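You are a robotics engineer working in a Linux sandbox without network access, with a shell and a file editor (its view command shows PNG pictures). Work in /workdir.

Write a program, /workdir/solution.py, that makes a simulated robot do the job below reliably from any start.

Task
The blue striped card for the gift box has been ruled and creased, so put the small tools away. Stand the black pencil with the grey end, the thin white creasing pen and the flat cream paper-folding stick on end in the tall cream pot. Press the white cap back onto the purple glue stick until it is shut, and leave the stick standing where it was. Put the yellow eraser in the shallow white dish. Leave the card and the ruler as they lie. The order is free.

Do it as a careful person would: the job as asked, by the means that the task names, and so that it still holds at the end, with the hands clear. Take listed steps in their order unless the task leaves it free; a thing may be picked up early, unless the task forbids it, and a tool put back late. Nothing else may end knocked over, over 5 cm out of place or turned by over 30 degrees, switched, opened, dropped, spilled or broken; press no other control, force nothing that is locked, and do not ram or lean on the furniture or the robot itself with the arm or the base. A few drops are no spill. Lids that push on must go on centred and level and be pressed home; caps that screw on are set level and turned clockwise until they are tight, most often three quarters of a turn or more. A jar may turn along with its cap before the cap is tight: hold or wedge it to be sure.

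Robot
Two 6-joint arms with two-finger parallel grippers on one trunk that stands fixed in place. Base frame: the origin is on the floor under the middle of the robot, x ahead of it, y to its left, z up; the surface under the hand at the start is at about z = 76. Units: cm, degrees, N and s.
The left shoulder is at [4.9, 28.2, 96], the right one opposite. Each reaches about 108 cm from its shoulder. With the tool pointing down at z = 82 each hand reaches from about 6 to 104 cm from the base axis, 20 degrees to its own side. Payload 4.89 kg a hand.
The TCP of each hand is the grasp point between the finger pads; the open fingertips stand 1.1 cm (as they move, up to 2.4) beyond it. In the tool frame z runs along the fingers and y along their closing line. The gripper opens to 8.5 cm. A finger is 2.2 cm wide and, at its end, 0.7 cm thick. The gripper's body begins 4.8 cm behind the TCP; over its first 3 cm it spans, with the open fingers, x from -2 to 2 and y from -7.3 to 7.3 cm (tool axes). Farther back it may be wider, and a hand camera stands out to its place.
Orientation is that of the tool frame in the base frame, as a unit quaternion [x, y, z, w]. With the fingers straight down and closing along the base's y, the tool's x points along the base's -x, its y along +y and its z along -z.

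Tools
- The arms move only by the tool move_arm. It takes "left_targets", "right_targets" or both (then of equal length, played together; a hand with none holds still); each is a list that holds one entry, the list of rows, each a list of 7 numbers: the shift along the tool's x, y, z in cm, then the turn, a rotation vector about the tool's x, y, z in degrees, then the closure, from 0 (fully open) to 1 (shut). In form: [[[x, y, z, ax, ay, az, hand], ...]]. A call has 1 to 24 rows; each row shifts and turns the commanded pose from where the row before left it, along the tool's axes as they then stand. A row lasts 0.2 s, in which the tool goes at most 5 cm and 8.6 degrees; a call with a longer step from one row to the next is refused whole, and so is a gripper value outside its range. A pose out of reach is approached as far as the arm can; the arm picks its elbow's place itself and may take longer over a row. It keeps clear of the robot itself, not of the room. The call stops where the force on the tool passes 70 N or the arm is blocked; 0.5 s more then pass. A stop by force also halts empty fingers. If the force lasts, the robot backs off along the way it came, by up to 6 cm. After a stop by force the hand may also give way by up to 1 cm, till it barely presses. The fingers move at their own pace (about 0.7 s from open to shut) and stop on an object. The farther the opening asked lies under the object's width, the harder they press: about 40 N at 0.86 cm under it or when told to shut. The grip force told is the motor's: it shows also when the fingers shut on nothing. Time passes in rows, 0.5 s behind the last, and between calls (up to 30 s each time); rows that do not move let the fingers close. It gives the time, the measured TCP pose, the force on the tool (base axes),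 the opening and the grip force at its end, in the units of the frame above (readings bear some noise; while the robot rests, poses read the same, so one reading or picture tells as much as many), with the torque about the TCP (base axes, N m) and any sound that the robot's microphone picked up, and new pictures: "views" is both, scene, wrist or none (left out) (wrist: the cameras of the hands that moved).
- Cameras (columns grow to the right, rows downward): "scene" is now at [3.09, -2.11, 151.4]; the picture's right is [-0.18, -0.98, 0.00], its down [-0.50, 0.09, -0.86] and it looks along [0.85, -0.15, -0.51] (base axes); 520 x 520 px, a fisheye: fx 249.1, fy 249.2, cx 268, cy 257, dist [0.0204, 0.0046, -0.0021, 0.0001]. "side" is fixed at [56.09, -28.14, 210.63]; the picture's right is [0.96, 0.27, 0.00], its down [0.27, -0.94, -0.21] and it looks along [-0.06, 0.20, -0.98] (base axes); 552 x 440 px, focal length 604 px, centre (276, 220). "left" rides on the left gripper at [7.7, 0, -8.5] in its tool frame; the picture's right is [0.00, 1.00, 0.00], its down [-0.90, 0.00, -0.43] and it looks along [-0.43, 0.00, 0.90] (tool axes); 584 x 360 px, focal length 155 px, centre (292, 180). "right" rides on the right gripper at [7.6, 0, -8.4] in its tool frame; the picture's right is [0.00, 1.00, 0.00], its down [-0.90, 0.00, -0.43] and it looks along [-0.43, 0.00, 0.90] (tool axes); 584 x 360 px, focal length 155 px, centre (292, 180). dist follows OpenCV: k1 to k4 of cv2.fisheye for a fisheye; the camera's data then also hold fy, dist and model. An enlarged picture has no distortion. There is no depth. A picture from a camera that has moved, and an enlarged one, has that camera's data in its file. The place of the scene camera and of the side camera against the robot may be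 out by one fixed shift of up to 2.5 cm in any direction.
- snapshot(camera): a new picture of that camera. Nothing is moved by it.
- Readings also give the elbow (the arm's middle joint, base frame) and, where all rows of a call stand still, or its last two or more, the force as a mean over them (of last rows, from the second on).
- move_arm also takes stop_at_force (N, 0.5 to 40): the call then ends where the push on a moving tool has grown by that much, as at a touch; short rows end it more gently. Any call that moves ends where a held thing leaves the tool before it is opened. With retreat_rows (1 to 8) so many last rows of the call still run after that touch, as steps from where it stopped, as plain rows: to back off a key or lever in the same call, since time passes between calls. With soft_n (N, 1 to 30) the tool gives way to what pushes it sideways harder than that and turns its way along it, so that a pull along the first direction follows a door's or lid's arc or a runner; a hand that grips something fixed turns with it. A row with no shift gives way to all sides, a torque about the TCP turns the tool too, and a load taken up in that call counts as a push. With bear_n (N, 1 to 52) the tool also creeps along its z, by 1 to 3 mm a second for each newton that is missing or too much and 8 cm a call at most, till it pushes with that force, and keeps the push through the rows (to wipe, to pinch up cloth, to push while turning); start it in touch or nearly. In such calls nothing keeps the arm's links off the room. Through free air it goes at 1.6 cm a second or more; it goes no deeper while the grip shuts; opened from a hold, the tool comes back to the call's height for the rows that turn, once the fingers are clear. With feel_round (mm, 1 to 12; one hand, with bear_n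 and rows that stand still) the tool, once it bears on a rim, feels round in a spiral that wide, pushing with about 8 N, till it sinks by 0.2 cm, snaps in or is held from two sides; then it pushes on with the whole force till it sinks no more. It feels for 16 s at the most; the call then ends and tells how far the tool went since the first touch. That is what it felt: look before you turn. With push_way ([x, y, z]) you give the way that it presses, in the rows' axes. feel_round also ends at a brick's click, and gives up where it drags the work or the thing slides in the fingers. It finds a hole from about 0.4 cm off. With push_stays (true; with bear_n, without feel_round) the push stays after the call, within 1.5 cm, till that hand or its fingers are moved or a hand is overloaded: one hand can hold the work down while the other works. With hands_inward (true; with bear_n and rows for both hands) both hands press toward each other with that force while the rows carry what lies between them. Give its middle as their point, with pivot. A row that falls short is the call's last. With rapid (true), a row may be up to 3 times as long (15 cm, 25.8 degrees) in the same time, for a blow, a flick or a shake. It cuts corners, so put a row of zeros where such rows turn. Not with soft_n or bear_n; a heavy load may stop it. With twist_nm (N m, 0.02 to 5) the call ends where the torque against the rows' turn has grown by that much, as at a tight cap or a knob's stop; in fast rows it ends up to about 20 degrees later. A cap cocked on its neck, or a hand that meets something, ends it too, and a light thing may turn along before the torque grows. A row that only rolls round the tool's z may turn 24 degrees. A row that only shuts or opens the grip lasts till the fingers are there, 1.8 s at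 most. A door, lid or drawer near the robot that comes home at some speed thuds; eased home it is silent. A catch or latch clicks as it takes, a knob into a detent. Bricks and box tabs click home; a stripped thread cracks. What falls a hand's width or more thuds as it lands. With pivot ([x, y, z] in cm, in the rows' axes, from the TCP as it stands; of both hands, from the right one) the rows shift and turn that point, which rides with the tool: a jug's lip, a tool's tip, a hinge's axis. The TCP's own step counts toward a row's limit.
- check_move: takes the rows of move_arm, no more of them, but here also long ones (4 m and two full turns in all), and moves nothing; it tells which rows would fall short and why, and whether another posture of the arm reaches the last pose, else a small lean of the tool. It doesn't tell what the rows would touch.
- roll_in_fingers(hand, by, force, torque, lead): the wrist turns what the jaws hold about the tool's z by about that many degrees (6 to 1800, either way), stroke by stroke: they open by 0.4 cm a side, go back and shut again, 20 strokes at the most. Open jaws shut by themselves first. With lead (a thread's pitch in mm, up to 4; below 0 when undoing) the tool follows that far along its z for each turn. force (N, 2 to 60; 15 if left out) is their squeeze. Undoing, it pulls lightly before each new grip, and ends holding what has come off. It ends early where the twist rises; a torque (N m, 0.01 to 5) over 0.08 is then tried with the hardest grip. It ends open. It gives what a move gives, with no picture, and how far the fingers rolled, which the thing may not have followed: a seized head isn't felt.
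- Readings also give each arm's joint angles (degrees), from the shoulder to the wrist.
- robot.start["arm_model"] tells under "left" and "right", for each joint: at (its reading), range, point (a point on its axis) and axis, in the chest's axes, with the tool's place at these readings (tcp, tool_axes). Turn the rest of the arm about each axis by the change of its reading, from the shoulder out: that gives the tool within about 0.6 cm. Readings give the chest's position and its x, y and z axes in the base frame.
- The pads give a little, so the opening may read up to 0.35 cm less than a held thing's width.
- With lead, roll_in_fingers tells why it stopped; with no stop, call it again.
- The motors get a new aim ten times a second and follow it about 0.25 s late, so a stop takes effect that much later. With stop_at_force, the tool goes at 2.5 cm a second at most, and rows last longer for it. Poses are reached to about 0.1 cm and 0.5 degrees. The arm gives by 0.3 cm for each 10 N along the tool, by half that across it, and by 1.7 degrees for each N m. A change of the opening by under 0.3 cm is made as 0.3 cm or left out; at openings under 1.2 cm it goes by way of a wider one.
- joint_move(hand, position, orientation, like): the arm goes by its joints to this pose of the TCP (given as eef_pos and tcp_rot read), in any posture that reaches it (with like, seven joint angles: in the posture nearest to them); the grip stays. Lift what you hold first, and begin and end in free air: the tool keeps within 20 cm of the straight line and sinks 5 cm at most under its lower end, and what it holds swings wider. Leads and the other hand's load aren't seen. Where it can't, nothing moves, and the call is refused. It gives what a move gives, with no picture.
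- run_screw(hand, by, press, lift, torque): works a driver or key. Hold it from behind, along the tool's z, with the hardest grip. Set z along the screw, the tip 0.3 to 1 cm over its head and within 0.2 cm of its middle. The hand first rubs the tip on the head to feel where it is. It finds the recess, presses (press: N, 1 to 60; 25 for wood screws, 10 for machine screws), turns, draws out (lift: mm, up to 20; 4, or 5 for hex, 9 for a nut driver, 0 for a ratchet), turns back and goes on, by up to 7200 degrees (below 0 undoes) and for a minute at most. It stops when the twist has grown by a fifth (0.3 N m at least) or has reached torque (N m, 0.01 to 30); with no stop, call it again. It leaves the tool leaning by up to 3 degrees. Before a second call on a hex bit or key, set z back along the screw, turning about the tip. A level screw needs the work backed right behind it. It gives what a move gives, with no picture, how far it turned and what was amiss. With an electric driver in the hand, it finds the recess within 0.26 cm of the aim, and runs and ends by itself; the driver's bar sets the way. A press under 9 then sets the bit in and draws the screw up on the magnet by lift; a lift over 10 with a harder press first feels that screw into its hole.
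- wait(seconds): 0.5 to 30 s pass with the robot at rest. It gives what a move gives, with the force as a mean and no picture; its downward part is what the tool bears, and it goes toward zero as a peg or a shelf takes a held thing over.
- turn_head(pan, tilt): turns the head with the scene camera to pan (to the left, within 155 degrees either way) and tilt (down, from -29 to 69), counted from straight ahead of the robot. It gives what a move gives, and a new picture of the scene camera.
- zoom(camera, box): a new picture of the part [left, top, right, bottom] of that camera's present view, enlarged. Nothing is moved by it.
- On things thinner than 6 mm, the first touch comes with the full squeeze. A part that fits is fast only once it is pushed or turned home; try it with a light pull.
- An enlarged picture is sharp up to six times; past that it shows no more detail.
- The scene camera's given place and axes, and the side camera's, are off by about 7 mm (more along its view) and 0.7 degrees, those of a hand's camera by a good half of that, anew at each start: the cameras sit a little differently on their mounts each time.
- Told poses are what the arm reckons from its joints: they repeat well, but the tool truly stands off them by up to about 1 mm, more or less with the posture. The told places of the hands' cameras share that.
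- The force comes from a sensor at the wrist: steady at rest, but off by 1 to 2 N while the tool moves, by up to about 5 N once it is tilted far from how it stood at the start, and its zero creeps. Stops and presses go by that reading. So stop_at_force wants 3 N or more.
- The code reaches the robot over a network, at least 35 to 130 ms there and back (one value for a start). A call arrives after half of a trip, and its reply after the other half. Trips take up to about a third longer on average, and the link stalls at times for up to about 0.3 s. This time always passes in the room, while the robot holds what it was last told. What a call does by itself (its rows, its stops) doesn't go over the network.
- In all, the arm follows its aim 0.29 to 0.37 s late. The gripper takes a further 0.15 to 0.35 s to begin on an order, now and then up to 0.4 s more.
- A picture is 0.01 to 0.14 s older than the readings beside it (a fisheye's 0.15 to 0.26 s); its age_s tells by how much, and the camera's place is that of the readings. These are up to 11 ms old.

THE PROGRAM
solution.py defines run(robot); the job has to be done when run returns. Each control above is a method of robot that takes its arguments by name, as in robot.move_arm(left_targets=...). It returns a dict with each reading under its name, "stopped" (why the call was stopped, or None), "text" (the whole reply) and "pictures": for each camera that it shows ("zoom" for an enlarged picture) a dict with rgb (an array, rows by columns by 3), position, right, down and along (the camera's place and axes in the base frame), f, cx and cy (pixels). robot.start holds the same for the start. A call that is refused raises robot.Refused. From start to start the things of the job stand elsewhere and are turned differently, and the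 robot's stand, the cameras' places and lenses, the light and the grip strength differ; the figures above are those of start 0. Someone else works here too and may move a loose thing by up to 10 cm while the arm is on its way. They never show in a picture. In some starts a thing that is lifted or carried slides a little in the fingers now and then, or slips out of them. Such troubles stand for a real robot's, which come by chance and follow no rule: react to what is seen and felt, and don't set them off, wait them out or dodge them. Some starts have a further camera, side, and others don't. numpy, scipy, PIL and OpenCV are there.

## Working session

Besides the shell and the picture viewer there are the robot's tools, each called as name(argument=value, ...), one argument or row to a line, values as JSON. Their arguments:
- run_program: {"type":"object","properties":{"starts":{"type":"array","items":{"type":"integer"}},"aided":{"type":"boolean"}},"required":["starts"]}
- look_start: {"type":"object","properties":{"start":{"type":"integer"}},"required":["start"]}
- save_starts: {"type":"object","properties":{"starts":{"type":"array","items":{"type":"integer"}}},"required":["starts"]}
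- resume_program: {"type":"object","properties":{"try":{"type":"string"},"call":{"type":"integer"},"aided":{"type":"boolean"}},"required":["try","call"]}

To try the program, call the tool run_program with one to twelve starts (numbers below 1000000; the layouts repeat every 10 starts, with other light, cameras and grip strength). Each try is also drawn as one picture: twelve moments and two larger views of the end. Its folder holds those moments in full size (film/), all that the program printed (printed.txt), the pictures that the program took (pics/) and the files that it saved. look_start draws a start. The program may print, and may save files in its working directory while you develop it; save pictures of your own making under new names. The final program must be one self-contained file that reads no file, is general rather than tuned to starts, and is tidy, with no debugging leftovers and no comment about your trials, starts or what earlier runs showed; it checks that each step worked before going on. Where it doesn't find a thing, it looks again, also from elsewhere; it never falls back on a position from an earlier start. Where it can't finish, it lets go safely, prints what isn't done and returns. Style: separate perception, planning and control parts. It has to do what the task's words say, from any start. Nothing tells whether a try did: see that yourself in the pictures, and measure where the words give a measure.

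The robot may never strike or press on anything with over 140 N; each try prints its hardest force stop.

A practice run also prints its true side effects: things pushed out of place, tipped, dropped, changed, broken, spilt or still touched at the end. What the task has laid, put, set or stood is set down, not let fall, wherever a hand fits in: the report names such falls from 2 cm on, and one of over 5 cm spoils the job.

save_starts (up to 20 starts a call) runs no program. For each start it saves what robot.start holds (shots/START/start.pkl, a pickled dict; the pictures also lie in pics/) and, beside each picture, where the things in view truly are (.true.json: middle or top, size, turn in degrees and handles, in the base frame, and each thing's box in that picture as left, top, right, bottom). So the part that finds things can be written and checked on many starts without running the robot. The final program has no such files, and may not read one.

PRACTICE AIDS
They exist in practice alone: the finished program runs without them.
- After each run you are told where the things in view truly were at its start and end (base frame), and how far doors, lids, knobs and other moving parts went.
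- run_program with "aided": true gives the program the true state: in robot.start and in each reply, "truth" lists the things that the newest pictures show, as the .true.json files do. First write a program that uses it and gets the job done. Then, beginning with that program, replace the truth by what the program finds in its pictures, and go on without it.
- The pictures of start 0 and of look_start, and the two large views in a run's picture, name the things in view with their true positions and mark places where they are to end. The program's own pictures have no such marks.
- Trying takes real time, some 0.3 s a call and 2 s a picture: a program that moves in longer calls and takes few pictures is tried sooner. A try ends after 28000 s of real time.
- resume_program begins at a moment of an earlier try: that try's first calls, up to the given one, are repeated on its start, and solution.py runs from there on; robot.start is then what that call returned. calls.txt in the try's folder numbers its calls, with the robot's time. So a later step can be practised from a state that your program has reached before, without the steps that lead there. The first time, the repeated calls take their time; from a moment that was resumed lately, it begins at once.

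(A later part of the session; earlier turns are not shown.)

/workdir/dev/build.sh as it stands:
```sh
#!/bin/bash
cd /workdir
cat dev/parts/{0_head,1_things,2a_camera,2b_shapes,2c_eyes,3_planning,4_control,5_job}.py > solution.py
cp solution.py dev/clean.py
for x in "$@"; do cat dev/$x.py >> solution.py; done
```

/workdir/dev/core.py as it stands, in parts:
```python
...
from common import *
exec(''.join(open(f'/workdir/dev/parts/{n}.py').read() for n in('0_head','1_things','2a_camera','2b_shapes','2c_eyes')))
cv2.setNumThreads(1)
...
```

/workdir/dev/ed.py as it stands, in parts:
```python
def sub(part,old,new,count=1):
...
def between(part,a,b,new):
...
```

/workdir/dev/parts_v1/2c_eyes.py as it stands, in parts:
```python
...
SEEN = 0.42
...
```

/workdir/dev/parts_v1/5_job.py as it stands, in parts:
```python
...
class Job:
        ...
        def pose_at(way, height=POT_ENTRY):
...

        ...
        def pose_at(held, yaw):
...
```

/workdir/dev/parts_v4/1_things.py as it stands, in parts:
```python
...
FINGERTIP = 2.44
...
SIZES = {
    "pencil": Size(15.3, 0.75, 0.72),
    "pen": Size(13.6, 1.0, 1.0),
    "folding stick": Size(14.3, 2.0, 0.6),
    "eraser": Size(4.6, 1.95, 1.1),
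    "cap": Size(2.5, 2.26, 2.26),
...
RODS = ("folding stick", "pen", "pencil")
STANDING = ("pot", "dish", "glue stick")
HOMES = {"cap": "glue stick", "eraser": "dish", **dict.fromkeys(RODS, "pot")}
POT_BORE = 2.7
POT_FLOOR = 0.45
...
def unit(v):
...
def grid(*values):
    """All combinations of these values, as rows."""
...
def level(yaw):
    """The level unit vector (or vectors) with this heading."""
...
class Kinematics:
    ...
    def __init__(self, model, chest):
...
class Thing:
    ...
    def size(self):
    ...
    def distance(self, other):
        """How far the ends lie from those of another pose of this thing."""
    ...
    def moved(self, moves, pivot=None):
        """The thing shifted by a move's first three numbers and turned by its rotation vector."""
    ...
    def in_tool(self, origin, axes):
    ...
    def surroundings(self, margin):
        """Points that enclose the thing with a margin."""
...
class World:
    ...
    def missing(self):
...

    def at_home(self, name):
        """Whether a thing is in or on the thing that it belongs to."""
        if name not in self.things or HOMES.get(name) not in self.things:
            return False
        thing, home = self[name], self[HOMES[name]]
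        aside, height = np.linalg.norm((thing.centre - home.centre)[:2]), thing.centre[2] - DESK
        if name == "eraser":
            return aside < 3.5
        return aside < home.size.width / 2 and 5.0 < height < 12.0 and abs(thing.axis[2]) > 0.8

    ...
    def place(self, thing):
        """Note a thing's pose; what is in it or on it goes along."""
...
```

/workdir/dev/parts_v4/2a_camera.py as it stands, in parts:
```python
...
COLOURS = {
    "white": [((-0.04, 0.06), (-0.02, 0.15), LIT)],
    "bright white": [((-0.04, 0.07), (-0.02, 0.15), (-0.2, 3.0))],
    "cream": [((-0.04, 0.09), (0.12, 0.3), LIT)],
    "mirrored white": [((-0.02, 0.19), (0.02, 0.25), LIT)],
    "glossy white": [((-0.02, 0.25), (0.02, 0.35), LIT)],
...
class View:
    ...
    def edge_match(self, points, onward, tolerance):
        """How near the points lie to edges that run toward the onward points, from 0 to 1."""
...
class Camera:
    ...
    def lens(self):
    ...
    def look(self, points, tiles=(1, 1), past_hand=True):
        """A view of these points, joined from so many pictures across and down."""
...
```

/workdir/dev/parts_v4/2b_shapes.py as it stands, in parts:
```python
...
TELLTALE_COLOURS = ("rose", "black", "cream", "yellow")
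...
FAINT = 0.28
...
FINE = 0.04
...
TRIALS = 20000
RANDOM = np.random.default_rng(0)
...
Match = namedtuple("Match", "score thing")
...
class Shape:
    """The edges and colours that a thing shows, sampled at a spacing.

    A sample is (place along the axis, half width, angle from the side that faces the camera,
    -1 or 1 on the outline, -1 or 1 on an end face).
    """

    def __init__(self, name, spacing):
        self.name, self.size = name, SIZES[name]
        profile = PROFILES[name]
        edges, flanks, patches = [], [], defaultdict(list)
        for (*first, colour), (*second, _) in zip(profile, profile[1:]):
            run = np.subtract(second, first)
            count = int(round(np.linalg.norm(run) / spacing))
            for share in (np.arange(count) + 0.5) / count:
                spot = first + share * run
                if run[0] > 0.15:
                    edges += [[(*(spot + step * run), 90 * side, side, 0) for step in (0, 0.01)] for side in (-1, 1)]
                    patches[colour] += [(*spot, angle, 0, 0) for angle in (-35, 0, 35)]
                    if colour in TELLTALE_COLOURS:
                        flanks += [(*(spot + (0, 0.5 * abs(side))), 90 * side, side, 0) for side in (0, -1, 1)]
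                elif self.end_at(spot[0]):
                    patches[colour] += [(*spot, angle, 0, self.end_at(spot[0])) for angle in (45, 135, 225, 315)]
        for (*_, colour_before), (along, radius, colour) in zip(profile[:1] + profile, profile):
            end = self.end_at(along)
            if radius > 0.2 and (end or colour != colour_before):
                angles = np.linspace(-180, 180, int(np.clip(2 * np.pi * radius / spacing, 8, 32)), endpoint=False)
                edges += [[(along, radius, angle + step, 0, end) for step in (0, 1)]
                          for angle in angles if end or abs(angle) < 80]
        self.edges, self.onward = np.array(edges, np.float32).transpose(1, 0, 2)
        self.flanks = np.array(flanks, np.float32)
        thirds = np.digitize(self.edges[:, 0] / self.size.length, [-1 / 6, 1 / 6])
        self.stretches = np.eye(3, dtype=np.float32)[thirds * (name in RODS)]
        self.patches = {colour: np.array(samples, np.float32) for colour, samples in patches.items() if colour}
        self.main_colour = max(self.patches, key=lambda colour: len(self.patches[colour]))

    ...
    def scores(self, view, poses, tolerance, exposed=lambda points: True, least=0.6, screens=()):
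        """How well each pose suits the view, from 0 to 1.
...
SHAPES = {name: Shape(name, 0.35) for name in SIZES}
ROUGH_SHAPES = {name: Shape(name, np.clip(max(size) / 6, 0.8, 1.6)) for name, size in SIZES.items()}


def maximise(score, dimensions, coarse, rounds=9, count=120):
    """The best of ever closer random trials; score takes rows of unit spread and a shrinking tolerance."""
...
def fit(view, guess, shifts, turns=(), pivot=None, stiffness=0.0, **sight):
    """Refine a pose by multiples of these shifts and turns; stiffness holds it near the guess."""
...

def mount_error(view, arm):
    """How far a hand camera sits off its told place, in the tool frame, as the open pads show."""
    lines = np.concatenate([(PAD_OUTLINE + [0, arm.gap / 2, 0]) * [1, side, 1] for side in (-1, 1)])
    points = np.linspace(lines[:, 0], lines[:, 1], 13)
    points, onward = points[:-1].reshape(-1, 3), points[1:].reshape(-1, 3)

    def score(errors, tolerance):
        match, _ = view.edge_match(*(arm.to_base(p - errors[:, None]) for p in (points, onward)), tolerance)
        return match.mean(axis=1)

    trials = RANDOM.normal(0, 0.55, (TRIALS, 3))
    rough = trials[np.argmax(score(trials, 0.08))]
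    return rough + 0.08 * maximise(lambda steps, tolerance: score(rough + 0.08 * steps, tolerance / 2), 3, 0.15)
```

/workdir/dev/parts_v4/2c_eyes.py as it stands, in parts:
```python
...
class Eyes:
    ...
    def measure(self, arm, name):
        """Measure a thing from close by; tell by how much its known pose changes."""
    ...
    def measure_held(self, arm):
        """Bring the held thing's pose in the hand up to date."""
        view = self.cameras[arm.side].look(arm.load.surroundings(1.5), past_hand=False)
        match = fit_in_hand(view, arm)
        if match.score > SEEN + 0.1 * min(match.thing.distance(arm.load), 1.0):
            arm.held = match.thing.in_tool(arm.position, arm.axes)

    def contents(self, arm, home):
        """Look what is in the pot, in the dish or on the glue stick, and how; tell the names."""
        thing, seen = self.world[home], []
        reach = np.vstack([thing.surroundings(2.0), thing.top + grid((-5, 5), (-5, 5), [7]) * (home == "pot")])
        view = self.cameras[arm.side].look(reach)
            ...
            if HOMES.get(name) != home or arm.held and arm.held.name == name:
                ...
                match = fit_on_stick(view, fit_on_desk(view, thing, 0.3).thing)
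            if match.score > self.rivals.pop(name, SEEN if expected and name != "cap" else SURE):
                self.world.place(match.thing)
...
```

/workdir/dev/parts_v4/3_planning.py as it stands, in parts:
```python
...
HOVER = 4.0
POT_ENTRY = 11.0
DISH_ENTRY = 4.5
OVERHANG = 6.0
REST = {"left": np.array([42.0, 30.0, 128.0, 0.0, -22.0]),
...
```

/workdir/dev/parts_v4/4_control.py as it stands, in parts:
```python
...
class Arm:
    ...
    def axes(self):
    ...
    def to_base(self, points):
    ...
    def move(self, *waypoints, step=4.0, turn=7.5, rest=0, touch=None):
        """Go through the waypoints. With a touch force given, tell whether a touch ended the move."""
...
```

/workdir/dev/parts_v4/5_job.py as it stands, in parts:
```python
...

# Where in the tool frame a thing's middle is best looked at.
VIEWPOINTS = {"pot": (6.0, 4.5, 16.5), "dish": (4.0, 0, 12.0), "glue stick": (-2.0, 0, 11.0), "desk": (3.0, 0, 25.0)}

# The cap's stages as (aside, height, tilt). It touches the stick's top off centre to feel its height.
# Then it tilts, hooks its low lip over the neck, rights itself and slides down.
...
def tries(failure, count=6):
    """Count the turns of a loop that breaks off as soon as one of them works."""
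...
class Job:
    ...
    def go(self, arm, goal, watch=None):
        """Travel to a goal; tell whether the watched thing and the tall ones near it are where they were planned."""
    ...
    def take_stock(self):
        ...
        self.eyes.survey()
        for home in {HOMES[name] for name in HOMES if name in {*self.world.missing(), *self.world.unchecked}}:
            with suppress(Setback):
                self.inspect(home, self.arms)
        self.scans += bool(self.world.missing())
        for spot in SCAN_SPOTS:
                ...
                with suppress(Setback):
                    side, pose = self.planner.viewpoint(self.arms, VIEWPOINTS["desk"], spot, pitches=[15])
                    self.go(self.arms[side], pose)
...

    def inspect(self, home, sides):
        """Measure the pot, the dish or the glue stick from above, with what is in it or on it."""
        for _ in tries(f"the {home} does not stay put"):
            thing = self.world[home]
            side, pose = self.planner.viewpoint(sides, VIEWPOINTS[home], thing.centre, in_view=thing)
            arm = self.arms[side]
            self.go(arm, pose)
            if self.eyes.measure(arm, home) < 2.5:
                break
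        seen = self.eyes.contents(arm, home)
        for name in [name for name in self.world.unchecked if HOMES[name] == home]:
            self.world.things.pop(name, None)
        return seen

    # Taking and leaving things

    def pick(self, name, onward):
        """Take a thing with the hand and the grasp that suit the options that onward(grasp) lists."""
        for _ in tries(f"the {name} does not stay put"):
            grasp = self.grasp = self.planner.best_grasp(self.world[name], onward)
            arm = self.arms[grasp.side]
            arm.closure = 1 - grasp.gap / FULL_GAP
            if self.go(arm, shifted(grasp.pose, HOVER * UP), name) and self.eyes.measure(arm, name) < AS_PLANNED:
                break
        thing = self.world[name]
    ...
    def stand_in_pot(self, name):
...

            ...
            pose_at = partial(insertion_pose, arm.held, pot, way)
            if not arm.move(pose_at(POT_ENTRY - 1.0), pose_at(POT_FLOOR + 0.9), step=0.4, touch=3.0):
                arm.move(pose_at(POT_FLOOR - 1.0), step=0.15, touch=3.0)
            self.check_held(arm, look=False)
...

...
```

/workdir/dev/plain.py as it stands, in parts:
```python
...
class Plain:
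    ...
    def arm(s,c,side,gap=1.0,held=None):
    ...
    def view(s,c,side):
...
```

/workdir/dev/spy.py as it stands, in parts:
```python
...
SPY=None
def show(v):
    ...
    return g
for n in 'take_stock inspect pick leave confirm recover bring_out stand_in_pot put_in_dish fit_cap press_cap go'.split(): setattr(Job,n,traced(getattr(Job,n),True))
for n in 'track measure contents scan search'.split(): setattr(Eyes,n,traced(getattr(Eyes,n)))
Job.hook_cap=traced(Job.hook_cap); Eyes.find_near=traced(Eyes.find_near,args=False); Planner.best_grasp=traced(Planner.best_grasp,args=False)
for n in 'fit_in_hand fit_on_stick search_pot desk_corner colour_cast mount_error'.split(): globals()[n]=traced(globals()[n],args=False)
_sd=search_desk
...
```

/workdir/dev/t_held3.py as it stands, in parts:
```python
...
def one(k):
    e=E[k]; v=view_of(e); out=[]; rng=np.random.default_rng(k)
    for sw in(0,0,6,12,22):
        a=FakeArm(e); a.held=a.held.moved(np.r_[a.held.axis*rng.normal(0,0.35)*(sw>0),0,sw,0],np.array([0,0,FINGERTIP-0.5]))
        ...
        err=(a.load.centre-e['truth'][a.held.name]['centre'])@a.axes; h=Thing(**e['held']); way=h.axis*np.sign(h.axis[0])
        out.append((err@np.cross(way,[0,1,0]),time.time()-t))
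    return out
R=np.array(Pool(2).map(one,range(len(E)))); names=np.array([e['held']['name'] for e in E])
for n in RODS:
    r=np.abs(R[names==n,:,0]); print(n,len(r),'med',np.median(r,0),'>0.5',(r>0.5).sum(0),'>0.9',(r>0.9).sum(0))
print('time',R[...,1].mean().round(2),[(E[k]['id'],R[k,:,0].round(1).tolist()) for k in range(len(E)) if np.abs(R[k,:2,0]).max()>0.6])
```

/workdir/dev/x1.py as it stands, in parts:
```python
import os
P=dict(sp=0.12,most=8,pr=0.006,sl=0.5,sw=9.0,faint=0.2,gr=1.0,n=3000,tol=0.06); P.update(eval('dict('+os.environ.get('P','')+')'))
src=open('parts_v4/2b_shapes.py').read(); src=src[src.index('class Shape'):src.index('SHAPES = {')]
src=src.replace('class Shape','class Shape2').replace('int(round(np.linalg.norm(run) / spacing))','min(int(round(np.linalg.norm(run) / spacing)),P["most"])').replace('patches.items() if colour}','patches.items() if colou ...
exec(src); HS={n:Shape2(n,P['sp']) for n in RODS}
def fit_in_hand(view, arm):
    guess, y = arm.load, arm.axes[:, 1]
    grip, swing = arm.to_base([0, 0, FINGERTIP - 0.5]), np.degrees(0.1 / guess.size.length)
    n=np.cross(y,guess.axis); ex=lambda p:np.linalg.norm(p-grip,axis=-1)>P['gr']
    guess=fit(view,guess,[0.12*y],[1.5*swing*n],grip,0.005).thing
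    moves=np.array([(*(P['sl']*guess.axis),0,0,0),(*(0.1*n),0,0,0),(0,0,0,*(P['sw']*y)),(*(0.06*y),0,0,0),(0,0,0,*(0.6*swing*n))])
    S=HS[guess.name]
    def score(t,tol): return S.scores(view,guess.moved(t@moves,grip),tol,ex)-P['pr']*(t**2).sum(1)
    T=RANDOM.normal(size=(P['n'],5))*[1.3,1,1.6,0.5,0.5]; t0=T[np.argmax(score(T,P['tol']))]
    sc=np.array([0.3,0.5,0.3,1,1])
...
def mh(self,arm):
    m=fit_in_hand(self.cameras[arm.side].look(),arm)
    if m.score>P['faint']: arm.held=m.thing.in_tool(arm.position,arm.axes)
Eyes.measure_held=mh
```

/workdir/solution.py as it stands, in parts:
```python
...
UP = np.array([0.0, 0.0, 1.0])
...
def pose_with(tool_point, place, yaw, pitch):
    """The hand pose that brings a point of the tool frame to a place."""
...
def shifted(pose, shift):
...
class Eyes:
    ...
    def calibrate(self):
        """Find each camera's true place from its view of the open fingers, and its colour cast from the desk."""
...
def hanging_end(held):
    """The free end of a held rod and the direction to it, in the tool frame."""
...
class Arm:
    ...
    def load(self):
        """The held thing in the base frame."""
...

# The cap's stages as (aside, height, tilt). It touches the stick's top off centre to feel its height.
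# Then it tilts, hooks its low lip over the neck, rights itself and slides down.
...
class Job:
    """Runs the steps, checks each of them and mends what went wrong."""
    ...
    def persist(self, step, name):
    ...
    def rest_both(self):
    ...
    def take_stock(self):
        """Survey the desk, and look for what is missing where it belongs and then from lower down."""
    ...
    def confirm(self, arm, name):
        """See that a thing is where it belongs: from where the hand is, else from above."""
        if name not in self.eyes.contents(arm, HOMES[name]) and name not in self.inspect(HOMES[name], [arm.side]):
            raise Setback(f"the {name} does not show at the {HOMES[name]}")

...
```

```bash
cd /workdir/dev; export OMP_NUM_THREADS=1 OPENBLAS_NUM_THREADS=1; python - <<'E'
s=open('x1.py').read()
s=s.replace("tol=0.06)","tol=0.06,ov=0.5)")
s=s.replace("    def score(t,tol): return S.scores(view,guess.moved(t@moves,grip),tol,ex)-P['pr']*(t**2).sum(1)\n","""    free=np.sign(guess.axis@(guess.centre-grip))
    past=np.array([(free*(guess.size.length/2+b),guess.size.width/2,90*s,s,0) for b in (0.2,0.5,0.8,1.1) for s in(-1,1)])
    def score(t,tol):
        poses=guess.moved(t@moves,grip); p=S.place(past,poses,view.lens.position)[0]
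        over=view.edge_match(p,p+poses.axis[:,None],tol)[0].reshape(len(t),-1,2).min(axis=2).mean(axis=1)
        return S.scores(view,poses,tol,ex,least=0.9)*(1-P['ov']*over)-P['pr']*(t**2).sum(1)
""")
s=s.replace("    if m.score>P['faint']","    arm.sc=m.score\n    if m.score>P['faint']")
open('x1.py','w').write(s)
s=open('t_held3.py').read().replace("time.time()-t))","time.time()-t,getattr(a,'sc',0)))").replace("(r>0.9).sum(0))","(r>0.9).sum(0),'score',np.percentile(R[names==n,:,2],(0,5,50)))").replace("(0,0,6,12,22)","(0,0,-8,6,12,20)")
open('t_held3.py','w').write(s)
E
for p in "" "gr=0" "gr=0.7" "gr=0,ov=0.8" "gr=0.7,sl=0.4" "gr=0,sl=0.4,most=12"; do echo "== $p"; P=$p python t_held3.py x1.py | cut -c1-200; done
```

```text
== 
folding stick 45 med [0.09 0.09 0.09 0.08 0.08 0.11] >0.5 [ 4  1  4  5  6 11] >0.9 [0 0 1 1 1 4] score [0.27 0.38 0.63]
pen 50 med [0.09 0.09 0.09 0.09 0.09 0.1 ] >0.5 [0 0 1 0 1 2] >0.9 [0 0 0 0 0 0] score [0.3  0.51 0.66]
pencil 46 med [0.08 0.07 0.08 0.09 0.1  0.12] >0.5 [0 0 0 1 0 2] >0.9 [0 0 0 0 0 1] score [0.22 0.32 0.6 ]
time 0.16 [('019_201:59', [0.7, 0.1, 0.0, 0.1, 0.0, -0.4]), ('019_208:43', [0.8, 0.9, 0.2, 1.0, 0.7, -0.1]), ('022_209:46', [0.7, 0.0, 0.0, 0.0, -0.0, -0.7]), ('022_308:45', [0.7, 0.1, 0.1, 0.8, -0.4,
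== gr=0
folding stick 45 med [0.08 0.09 0.09 0.08 0.09 0.11] >0.5 [ 0  0  4  3  5 10] >0.9 [0 0 1 0 2 5] score [0.26 0.37 0.61]
pen 50 med [0.06 0.06 0.09 0.08 0.1  0.12] >0.5 [0 0 2 0 1 2] >0.9 [0 0 0 0 0 0] score [0.22 0.29 0.64]
pencil 46 med [0.08 0.07 0.08 0.09 0.12 0.11] >0.5 [0 0 2 2 2 5] >0.9 [0 0 1 1 0 2] score [0.18 0.3  0.54]
time 0.16 []
== gr=0.7
folding stick 45 med [0.08 0.09 0.09 0.08 0.09 0.11] >0.5 [ 0  0  3  1  4 10] >0.9 [0 0 0 0 1 5] score [0.26 0.38 0.62]
pen 50 med [0.06 0.06 0.09 0.07 0.09 0.12] >0.5 [0 0 1 0 1 1] >0.9 [0 0 0 0 0 0] score [0.25 0.45 0.65]
pencil 46 med [0.08 0.08 0.08 0.08 0.1  0.1 ] >0.5 [0 0 0 0 0 2] >0.9 [0 0 0 0 0 1] score [0.2  0.31 0.6 ]
time 0.16 []
== gr=0,ov=0.8
folding stick 45 med [0.08 0.09 0.1  0.07 0.09 0.11] >0.5 [ 0  0  4  3  5 10] >0.9 [0 0 1 0 2 5] score [0.26 0.37 0.61]
pen 50 med [0.07 0.06 0.09 0.08 0.1  0.12] >0.5 [0 0 1 0 1 2] >0.9 [0 0 0 0 0 0] score [0.22 0.28 0.63]
pencil 46 med [0.08 0.08 0.09 0.1  0.12 0.14] >0.5 [0 0 1 2 3 7] >0.9 [0 0 0 1 1 5] score [0.17 0.3  0.53]
time 0.16 []
== gr=0.7,sl=0.4
folding stick 45 med [0.09 0.08 0.1  0.08 0.08 0.14] >0.5 [ 1  1  2  0  7 10] >0.9 [0 0 0 0 1 5] score [0.25 0.38 0.62]
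pen 50 med [0.06 0.06 0.09 0.09 0.09 0.09] >0.5 [0 0 2 0 0 1] >0.9 [0 0 0 0 0 1] score [0.24 0.45 0.65]
pencil 46 med [0.07 0.07 0.07 0.08 0.1  0.1 ] >0.5 [0 0 0 0 0 3] >0.9 [0 0 0 0 0 3] score [0.15 0.3  0.59]
time 0.18 [('015_122:46', [0.2, 0.6, 0.2, 0.2, 0.7, 0.2])]
== gr=0,sl=0.4,most=12
folding stick 45 med [0.09 0.08 0.09 0.12 0.1  0.16] >0.5 [1 3 2 0 5 9] >0.9 [0 0 0 0 1 6] score [0.19 0.38 0.59]
pen 50 med [0.07 0.07 0.08 0.1  0.1  0.12] >0.5 [0 0 0 0 0 4] >0.9 [0 0 0 0 0 2] score [0.21 0.28 0.65]
pencil 46 med [0.09 0.08 0.09 0.09 0.12 0.12] >0.5 [0 0 2 2 3 5] >0.9 [0 0 0 0 0 2] score [0.18 0.3  0.56]
time 0.21 [('014_126:55', [0.2, 0.6, 0.2, 0.1, 0.2, -0.1])]
```

```bash
cd /workdir/dev; export OMP_NUM_THREADS=1 OPENBLAS_NUM_THREADS=1; python - <<'E'
from ed import *
P='2b_shapes'
sub(P,'''    """The edges and colours that a thing shows, sampled at a spacing.
''','''    """The edges and colours that a thing shows, sampled at a spacing, with at most so many steps from corner to corner.
''')
sub(P,'def __init__(self, name, spacing):','def __init__(self, name, spacing, most=100, colours=COLOURS):')
sub(P,'count = int(round(np.linalg.norm(run) / spacing))','count = min(int(round(np.linalg.norm(run) / spacing)), most)')
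sub(P,'self.patches = {colour: np.array(samples, np.float32) for colour, samples in patches.items() if colour}','self.patches = {colour: np.array(patches[colour], np.float32) for colour in patches if colour in colours}')
sub(P,'''for name, size in SIZES.items()}
''','''for name, size in SIZES.items()}
HELD_SHAPES = {name: Shape(name, 0.12, most=8, colours=TELLTALE_COLOURS) for name in RODS}
''')
sub(P,'''def fit_in_hand(view, arm):
    """The best match of the held thing, which may have slid and swung between the pads."""
    guess, y = arm.load, arm.axes[:, 1]
    grip, swing = arm.to_base([0, 0, FINGERTIP - 0.5]), np.degrees(0.1 / guess.size.length)
''','''def fit_held_cap(view, arm):
    """The best match of the held cap, which may have slid and swung between the pads."""
    guess, y = arm.load, arm.axes[:, 1]
    grip, swing = arm.to_base(GRIP), np.degrees(0.1 / guess.size.length)
''')
sub(P,'''def mount_error(''','''def fit_held_rod(view, arm):
    """The best match of the held rod, which may have slid and swung between the pads.

    A swing shows only at the ends, so these weigh most, and the outline must not run on past the free one.
    """
    rod, y, grip = arm.load, arm.axes[:, 1], arm.to_base(GRIP)
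    shape, normal, free_end = HELD_SHAPES[rod.name], np.cross(y, rod.axis), np.sign(rod.axis @ (rod.centre - grip))
    guess = fit(view, rod, [0.12 * y], [0.6 * normal], grip, stiffness=0.005).thing
    moves = block_diag([0.5 * rod.axis, 0.1 * normal, 0.06 * y], [9.0 * y, 0.24 * normal])
    past_end = np.array([(free_end * (rod.size.length / 2 + beyond), rod.size.width / 2, 90 * side, side, 0)
                         for side, beyond in grid((-1, 1), (0.2, 0.5, 0.8, 1.1))])

    def exposed(points):
        return np.linalg.norm(points - grip, axis=-1) > 0.7

    def score(trials, tolerance):
        poses = guess.moved(trials @ moves, grip)
        points = shape.place(past_end, poses, view.lens.position)[0]
        left, right = np.hsplit(view.edge_match(points, points + poses.axis[:, None], tolerance)[0], 2)
        ending = 1 - np.minimum(left, right).mean(axis=1) / 2
        return ending * shape.scores(view, poses, tolerance, exposed, least=0.9) - 0.006 * (trials ** 2).sum(axis=1)

    slips = RANDOM.normal(0, (1.3, 1.0, 0.5, 1.6, 0.5), (TRIALS // 3, len(moves)))
    rough, scale = slips[np.argmax(score(slips, 0.06))], np.array([0.3, 0.5, 1.0, 0.3, 1.0])
    best = rough + scale * maximise(lambda steps, tolerance: score(rough + scale * steps, tolerance), len(moves), 0.08)
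    return Match(score(best[None], FINE)[0], guess.moved(best @ moves, grip))


def rim_in_line(view, rod, pot):
    """How clearly the pot's near rim and its far rim show where a rod's middle line crosses them."""
    angles = np.arange(0.0, 360.0)
    rim, onward = (pot.top + np.multiply.outer((POT_BORE, pot.size.width / 2), level(angles + step)) for step in (0, 1))
    clearness = view.edge_match(rim, onward, 0.1)[0]
    offsets = np.abs((rim - rod.centre) @ unit(np.cross(rod.axis, rod.centre - view.lens.position)))
    near = level(angles) @ (view.lens.position - pot.top) > 0
    return [np.take_along_axis(clearness[:, half], np.argsort(offsets[:, half])[:, :5], 1).mean()
            for half in (near, ~near)]


def mount_error(''')
P='2c_eyes'
between(P,'        match = fit_in_hand(view, arm)','    def contents(','''        if arm.held.name in RODS:
            match, needed = fit_held_rod(view, arm), FAINT
        else:
            match = fit_held_cap(view, arm)
            needed = SEEN + 0.1 * min(match.thing.distance(arm.load), 1.0)
        if match.score > needed:
            arm.held = match.thing.in_tool(arm.position, arm.axes)

    def dips_into_pot(self, arm):
        """Whether the held rod's end has gone down behind the pot's near rim and in front of its far rim."""
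        pot = self.world["pot"]
        view = self.cameras[arm.side].look(pot.surroundings(1.5), past_hand=False)
        near, far = rim_in_line(view, arm.load, fit(view, pot, 0.2 * np.eye(3), stiffness=0.005).thing)
        return near > far + 0.25

''')
sub(P,'self.rivals.pop(name, SEEN','self.rivals.get(name, SEEN')
sub('3_planning','POT_ENTRY = 11.0\n','POT_ENTRY = 11.0\nPOT_MOUTH = 7.0\n')
P='5_job'
between(P,'# Where in the tool frame','# The cap\'s stages','''# Where in the tool frame a thing's middle is best looked at, and where next.
VIEWPOINTS = {"pot": [(6.0, 4.5, 16.5), (6.0, -5.5, 16.5), (-1.0, 0, 15.0)],
              "dish": [(4.0, 0, 12.0), (7.0, 5.0, 12.0)],
              "glue stick": [(-2.0, 0, 11.0)]}
SCAN_VIEWPOINT = (3.0, 0, 25.0)

''')
sub(P,'VIEWPOINTS["desk"]','SCAN_VIEWPOINT')
sub(P,'''        for home in {HOMES[name] for name in HOMES if name in {*self.world.missing(), *self.world.unchecked}}:
            with suppress(Setback):
                self.inspect(home, self.arms)
''','''        for home in filter(self.world.sought_at, STANDING):
            with suppress(Setback):
                self.inspect(home, self.arms)
        self.eyes.rivals.clear()
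''')
between(P,'    def inspect(','    # Taking and leaving','''    def inspect(self, home, sides):
        """Tell what is in the pot, in the dish or on the glue stick; look from elsewhere for what does not show."""
        seen = []
        for viewpoint in VIEWPOINTS[home]:
            arm = self.look_down_on(home, sides, viewpoint)
            seen += self.eyes.contents(arm, home)
            if arm.held or not self.world.sought_at(home):
                break
        for name in self.world.sought_at(home):
            self.world.things.pop(name, None)
        return seen

    def look_down_on(self, name, sides, viewpoint):
        """Bring a hand above a standing thing and measure it; tell which arm did."""
        for _ in tries(f"the {name} does not stay put"):
            thing = self.world[name]
            side, pose = self.planner.viewpoint(sides, viewpoint, thing.centre, in_view=thing)
            arm = self.arms[side]
            self.go(arm, pose)
            if self.eyes.measure(arm, name) < 2.5:
                break
        return arm

''')
sub(P,'''            if not arm.move(pose_at(POT_ENTRY - 1.0), pose_at(POT_FLOOR + 0.9), step=0.4, touch=3.0):
''','''            met_rim = arm.move(pose_at(POT_ENTRY - 1.0), pose_at(POT_MOUTH), step=0.4, touch=3.0)
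            inside = not met_rim and self.eyes.dips_into_pot(arm)
            if inside and not arm.move(pose_at(POT_FLOOR + 0.9), step=0.4, touch=3.0):
''')
sub('1_things','''    def at_home(self, name):''','''    def sought_at(self, home):
        """The missing and the unchecked things that belong to this one."""
        return [name for name in HOMES if HOMES[name] == home and (name not in self.things or name in self.unchecked)]

    def at_home(self, name):''')
E
cat ed.py; cat parts/0_head.py; grep -n "FINGERTIP =" -B3 -A6 parts/1_things.py; sed -n '/def measure_held/,/def contents/p' parts/2c_eyes.py; cat fault.py
```

```text
def sub(part,old,new,count=1):
    import glob
    f=glob.glob(f'/workdir/dev/parts/{part}_*.py')[0]; s=open(f).read()
    assert s.count(old)==count,(part,s.count(old),old)
    open(f,'w').write(s.replace(old,new))
def between(part,a,b,new):
    import glob
    f=glob.glob(f'/workdir/dev/parts/{part}_*.py')[0]; s=open(f).read()
    assert s.count(a)==1,(part,s.count(a),a); i=s.index(a); j=s.index(b,i+len(a)) if b else len(s)
    open(f,'w').write(s[:i]+new+s[j:])
"""Put the small craft tools away and shut the glue stick.

Perception finds the things in the hand cameras' pictures by their colours and
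fits their shapes to the edges. Planning picks an arm, grasps and paths that
stay in reach and clear of everything. Control moves the arms, and the job runs
the steps, checking each one and trying again where it did not work.

Units are cm, degrees and N. A hand pose is (x, y, z, yaw, pitch): the fingers
close along a level line, and at pitch 0 they point straight down.
"""
import itertools
from collections import Counter, defaultdict, namedtuple
from contextlib import suppress
from dataclasses import dataclass, field, replace
from functools import cached_property, partial

import cv2
import numpy as np
from scipy.spatial import cKDTree
from scipy.spatial.transform import Rotation


5-UP = np.array([0.0, 0.0, 1.0])
6-CLOSING = np.array([0.0, 1.0, 0.0])
7-DESK = 76.0
8:FINGERTIP = 2.44
9-FINGER_HALF_WIDTH = 1.1
10-FULL_GAP = 8.5
11-EMPTY_GAP = 0.3
12-LINK_RADIUS = 6.0
13-FAR_CORNER = np.array([104.0, 60.0])
14-
    def measure_held(self, arm):
        """Bring the held thing's pose in the hand up to date."""
        view = self.cameras[arm.side].look(arm.load.surroundings(1.5), past_hand=False)
        match = fit_in_hand(view, arm)
        if match.score > SEEN + 0.1 * min(match.thing.distance(arm.load), 1.0):
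            arm.held = match.thing.in_tool(arm.position, arm.axes)

    def contents(self, arm, home):


def truth_cap(R):
    t=R.T.get('cap'); R.say('TRUE cap',t and (t['centre'],t['tilt'],t['yaw']),'cap' in R.fresh)
def lay_down(job,name='cap'):
    """quarter turn for an upright cap"""
    old=GRASPS['cap']
    GRASPS['cap']=lambda cap:[(pose_with([0,0,FINGERTIP-0.3],cap.centre,y,p),0.0) for y,p in grid(YAWS,(45,-45))]
    try: job.bring_out(name)
    finally: GRASPS['cap']=old
def flip(job,name='cap'):
    old=GRASPS['cap']
    GRASPS['cap']=lambda cap:old(replace(cap,axis=-cap.axis))[:2]
    try: job.bring_out(name)
    finally: GRASPS['cap']=old
def faulty(job):
    R=SPY
    job.rest_both(); job.eyes.calibrate(); job.take_stock()
    for f in (lay_down,flip):
        try: f(job)
        except Setback as s: print('INJECT failed',f.__name__,s); job.recover()
        job.world.things.pop('cap',None); job.take_stock(); truth_cap(R); R.say('KNOWN',show(job.world.things.get('cap')))
    move=Arm.move
    def lazy(arm,*w,**k):
        if k.get('rest')==2 and k.get('step')==0.1: R.say('SKIP press'); return False
        return move(arm,*w,**k)
    Arm.move=lazy
    for _ in range(2):
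        job.persist(job.shut_glue,'cap'); truth_cap(R)
    for arm in job.arms.values():
        if not job.planner.at_rest(arm.side):
            arm.travel([at_height(arm.pose,DESK+28)]); arm.swing_to(REST[arm.side]); R.say('after swing',arm.pose,arm.reply[arm.side+'_joint angles'])
    job.take_stock(); truth_cap(R)
Job.run=faultyTraceback (most recent call last):
  File "<stdin>", line 3, in <module>
  File "/workdir/dev/ed.py", line 3, in sub
    f=glob.glob(f'/workdir/dev/parts/{part}_*.py')[0]; s=open(f).read()
      ~~~~~~~~~~~~~~~~~~~~~~~~~~~~~~~~~~~~~~~~~~~~^^^
IndexError: list index out of range
```

```bash
cd /workdir/dev; export OMP_NUM_THREADS=1 OPENBLAS_NUM_THREADS=1; python - <<'E'
from ed import *
sub('0','from scipy.spatial import cKDTree','from scipy.linalg import block_diag\nfrom scipy.spatial import cKDTree')
sub('1','FINGERTIP = 2.44\n','FINGERTIP = 2.44\nGRIP = np.array([0.0, 0.0, FINGERTIP - 0.5])\n')
P='2b'
sub(P,'''    """The edges and colours that a thing shows, sampled at a spacing.
''','''    """The edges and colours that a thing shows, sampled at a spacing, at most so often from corner to corner.
''')
sub(P,'def __init__(self, name, spacing):','def __init__(self, name, spacing, most=100, colours=COLOURS):')
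sub(P,'count = int(round(np.linalg.norm(run) / spacing))','count = min(int(round(np.linalg.norm(run) / spacing)), most)')
sub(P,'self.patches = {colour: np.array(samples, np.float32) for colour, samples in patches.items() if colour}','self.patches = {colour: np.array(patches[colour], np.float32) for colour in patches if colour in colours}')
sub(P,'''for name, size in SIZES.items()}
''','''for name, size in SIZES.items()}
HELD_SHAPES = {name: Shape(name, 0.12, most=8, colours=TELLTALE_COLOURS) for name in RODS}
''')
sub(P,'''def fit_in_hand(view, arm):
    """The best match of the held thing, which may have slid and swung between the pads."""
    guess, y = arm.load, arm.axes[:, 1]
    grip, swing = arm.to_base([0, 0, FINGERTIP - 0.5]), np.degrees(0.1 / guess.size.length)
''','''def fit_held_cap(view, arm):
    """The best match of the held cap, which may have slid and swung between the pads."""
    guess, y = arm.load, arm.axes[:, 1]
    grip, swing = arm.to_base(GRIP), np.degrees(0.1 / guess.size.length)
''')
sub(P,'''def mount_error(''','''def fit_held_rod(view, arm):
    """The best match of the held rod, which may have slid and swung between the pads.

    A swing shows only at the ends, so these weigh most, and the outline must not run on past the free one.
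    """
    rod, y, grip = arm.load, arm.axes[:, 1], arm.to_base(GRIP)
    shape, normal, free_end = HELD_SHAPES[rod.name], np.cross(y, rod.axis), np.sign(rod.axis @ (rod.centre - grip))
    guess = fit(view, rod, [0.12 * y], [0.6 * normal], grip, stiffness=0.005).thing
    moves = block_diag([0.5 * rod.axis, 0.1 * normal, 0.06 * y], [9.0 * y, 0.24 * normal])
    past_end = np.array([(free_end * (rod.size.length / 2 + beyond), rod.size.width / 2, 90 * side, side, 0)
                         for side, beyond in grid((-1, 1), (0.2, 0.5, 0.8, 1.1))])

    def exposed(points):
        return np.linalg.norm(points - grip, axis=-1) > 0.7

    def score(trials, tolerance):
        poses = guess.moved(trials @ moves, grip)
        points = shape.place(past_end, poses, view.lens.position)[0]
        left, right = np.hsplit(view.edge_match(points, points + poses.axis[:, None], tolerance)[0], 2)
        ending = 1 - np.minimum(left, right).mean(axis=1) / 2
        return ending * shape.scores(view, poses, tolerance, exposed, least=0.9) - 0.006 * (trials ** 2).sum(axis=1)

    slips = RANDOM.normal(0, (1.3, 1.0, 0.5, 1.6, 0.5), (TRIALS // 3, len(moves)))
    rough, scale = slips[np.argmax(score(slips, 0.06))], np.array([0.3, 0.5, 1.0, 0.3, 1.0])
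    best = rough + scale * maximise(lambda steps, tolerance: score(rough + scale * steps, tolerance), len(moves), 0.08)
    return Match(score(best[None], FINE)[0], guess.moved(best @ moves, grip))


def rim_in_line(view, rod, pot):
    """How clearly the pot's near rim and its far rim show where a rod's middle line crosses them."""
    angles = np.arange(0.0, 360.0)
    rim, onward = (pot.top + np.multiply.outer((POT_BORE, pot.size.width / 2), level(angles + step)) for step in (0, 1))
    clearness = view.edge_match(rim, onward, 0.1)[0]
    offsets = np.abs((rim - rod.centre) @ unit(np.cross(rod.axis, rod.centre - view.lens.position)))
    near = level(angles) @ (view.lens.position - pot.top) > 0
    return [np.take_along_axis(clearness[:, half], np.argsort(offsets[:, half])[:, :5], 1).mean()
            for half in (near, ~near)]


def mount_error(''')
P='2c'
sub(P,'arm.load.surroundings(1.5), past_hand','arm.load.surroundings(1.25 + arm.held.size.length / 10), past_hand')
between(P,'        match = fit_in_hand(view, arm)','    def contents(','''        if arm.held.name in RODS:
            match, needed = fit_held_rod(view, arm), FAINT
        else:
            match = fit_held_cap(view, arm)
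            needed = SEEN + 0.1 * min(match.thing.distance(arm.load), 1.0)
        if match.score > needed:
            arm.held = match.thing.in_tool(arm.position, arm.axes)

    def dips_into_pot(self, arm):
        """Whether the held rod's end has gone down behind the pot's near rim and in front of its far rim."""
        pot = self.world["pot"]
        view = self.cameras[arm.side].look(pot.surroundings(1.5), past_hand=False)
        near, far = rim_in_line(view, arm.load, fit(view, pot, 0.2 * np.eye(3), stiffness=0.005).thing)
        return near > far + 0.25

''')
sub(P,'self.rivals.pop(name, SEEN','self.rivals.get(name, SEEN')
sub('3','POT_ENTRY = 11.0\n','POT_ENTRY = 11.0\nPOT_MOUTH = 7.0\n')
P='5'
between(P,'# Where in the tool frame','# The cap\'s stages','''# Where in the tool frame a thing's middle is best looked at, and where next.
VIEWPOINTS = {"pot": [(6.0, 4.5, 16.5), (6.0, -5.5, 16.5), (-1.0, 0, 15.0)],
              "dish": [(4.0, 0, 12.0), (7.0, 5.0, 12.0)],
              "glue stick": [(-2.0, 0, 11.0)]}
SCAN_VIEWPOINT = (3.0, 0, 25.0)

''')
sub(P,'VIEWPOINTS["desk"]','SCAN_VIEWPOINT')
sub(P,'''        for home in {HOMES[name] for name in HOMES if name in {*self.world.missing(), *self.world.unchecked}}:
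            with suppress(Setback):
                self.inspect(home, self.arms)
''','''        for home in filter(self.world.sought_at, STANDING):
            with suppress(Setback):
                self.seek_at(home, self.arms)
        self.eyes.rivals.clear()
''')
between(P,'    def inspect(','    # Taking and leaving','''    def inspect(self, home, sides, look=0):
        """Measure the pot, the dish or the glue stick from above, with what is in it or on it."""
        for _ in tries(f"the {home} does not stay put"):
            thing = self.world[home]
            side, pose = self.planner.viewpoint(sides, VIEWPOINTS[home][look], thing.centre, in_view=thing)
            arm = self.arms[side]
            self.go(arm, pose)
            if self.eyes.measure(arm, home) < 2.5:
                break
        self.eyes.contents(arm, home)

    def seek_at(self, home, sides):
        """Look from one place after another for what belongs at a home; what shows from none counts as missing."""
        for look in range(len(VIEWPOINTS[home])):
            if self.world.sought_at(home):
                self.inspect(home, sides, look)
        for name in self.world.sought_at(home):
            self.world.things.pop(name, None)

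''')
sub(P,'''        if name not in self.eyes.contents(arm, HOMES[name]) and name not in self.inspect(HOMES[name], [arm.side]):
''','''        if name not in self.eyes.contents(arm, HOMES[name]):
            self.seek_at(HOMES[name], [arm.side])
        if name in self.world.missing():
''')
sub(P,'''            if not arm.move(pose_at(POT_ENTRY - 1.0), pose_at(POT_FLOOR + 0.9), step=0.4, touch=3.0):
''','''            met_rim = arm.move(pose_at(POT_ENTRY - 1.0), pose_at(POT_MOUTH), step=0.4, touch=3.0)
            inside = not met_rim and self.eyes.dips_into_pot(arm)
            if inside and not arm.move(pose_at(POT_FLOOR + 0.9), step=0.4, touch=3.0):
''')
sub('1','''    def at_home(self, name):''','''    def sought_at(self, home):
        """The missing and the unchecked things that belong to this one."""
        return [name for name in HOMES if HOMES[name] == home and (name not in self.things or name in self.unchecked)]

    def at_home(self, name):''')
s=open('spy.py').read().replace("'fit_in_hand fit","'fit_held_cap fit_held_rod fit").replace("contents scan search'","contents scan search dips_into_pot'").replace("take_stock inspect","take_stock seek_at inspect")
open('spy.py','w').write(s)
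E
cat > mouth.py <<'E'


# practice only: dip each rod behind and before the pot first, and look from every viewpoint
_ch=Job.check_held; DONE=set()
def check_held(job,arm,look=True):
    _ch(job,arm,look)
    if look and abs(arm.load.axis[2])>0.7 and arm.held.name not in DONE:
        DONE.add(arm.held.name); home=arm.pose; pot=job.world['pot']; end,_=hanging_end(arm.held)
        for label,forth,lane in(('behind',4.1,0.6),('behind',4.1,-0.6),('before',-5.2,0.0)):
            p=pose_with(end,pot.foot+forth*level(home[3])+lane*level(home[3]+90)+POT_MOUTH*UP,*home[3:])
            if len(DONE)>1 and label=='behind': continue
            arm.move(shifted(home,4*UP),shifted(p,8*UP),step=1.0)
            if not arm.move(p,step=0.4,touch=3.0):
                job.eyes.dips_into_pot(arm); SPY.log[-1]['label']=label
            arm.move(shifted(p,8*UP),shifted(home,4*UP),step=1.0)
        arm.move(home,step=1.0)
Job.check_held=check_held
def rods_only(job):
    job.rest_both(); job.eyes.calibrate(); job.take_stock()
    k=int(abs(SPY.start['left_eef_pos'][0])*100)%3
    for n in (RODS*2)[k:k+3]: job.persist(job.stand_in_pot,n)
    for look in range(3): job.inspect('pot',job.arms,look)
    job.persist(job.put_in_dish,'eraser')
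    for look in range(2): job.inspect('dish',job.arms,look)
Job.run=rods_only
E
./build.sh spy mouth; python -c "import ast;ast.parse(open('../solution.py').read())"; grep -n "^RODS\|^STANDING\|^HOMES" parts/1*; awk 'length>120' parts/*.py
```

```text
27:RODS = ("folding stick", "pen", "pencil")
28:STANDING = ("pot", "dish", "glue stick")
29:HOMES = {"cap": "glue stick", "eraser": "dish", **dict.fromkeys(RODS, "pot")}
```

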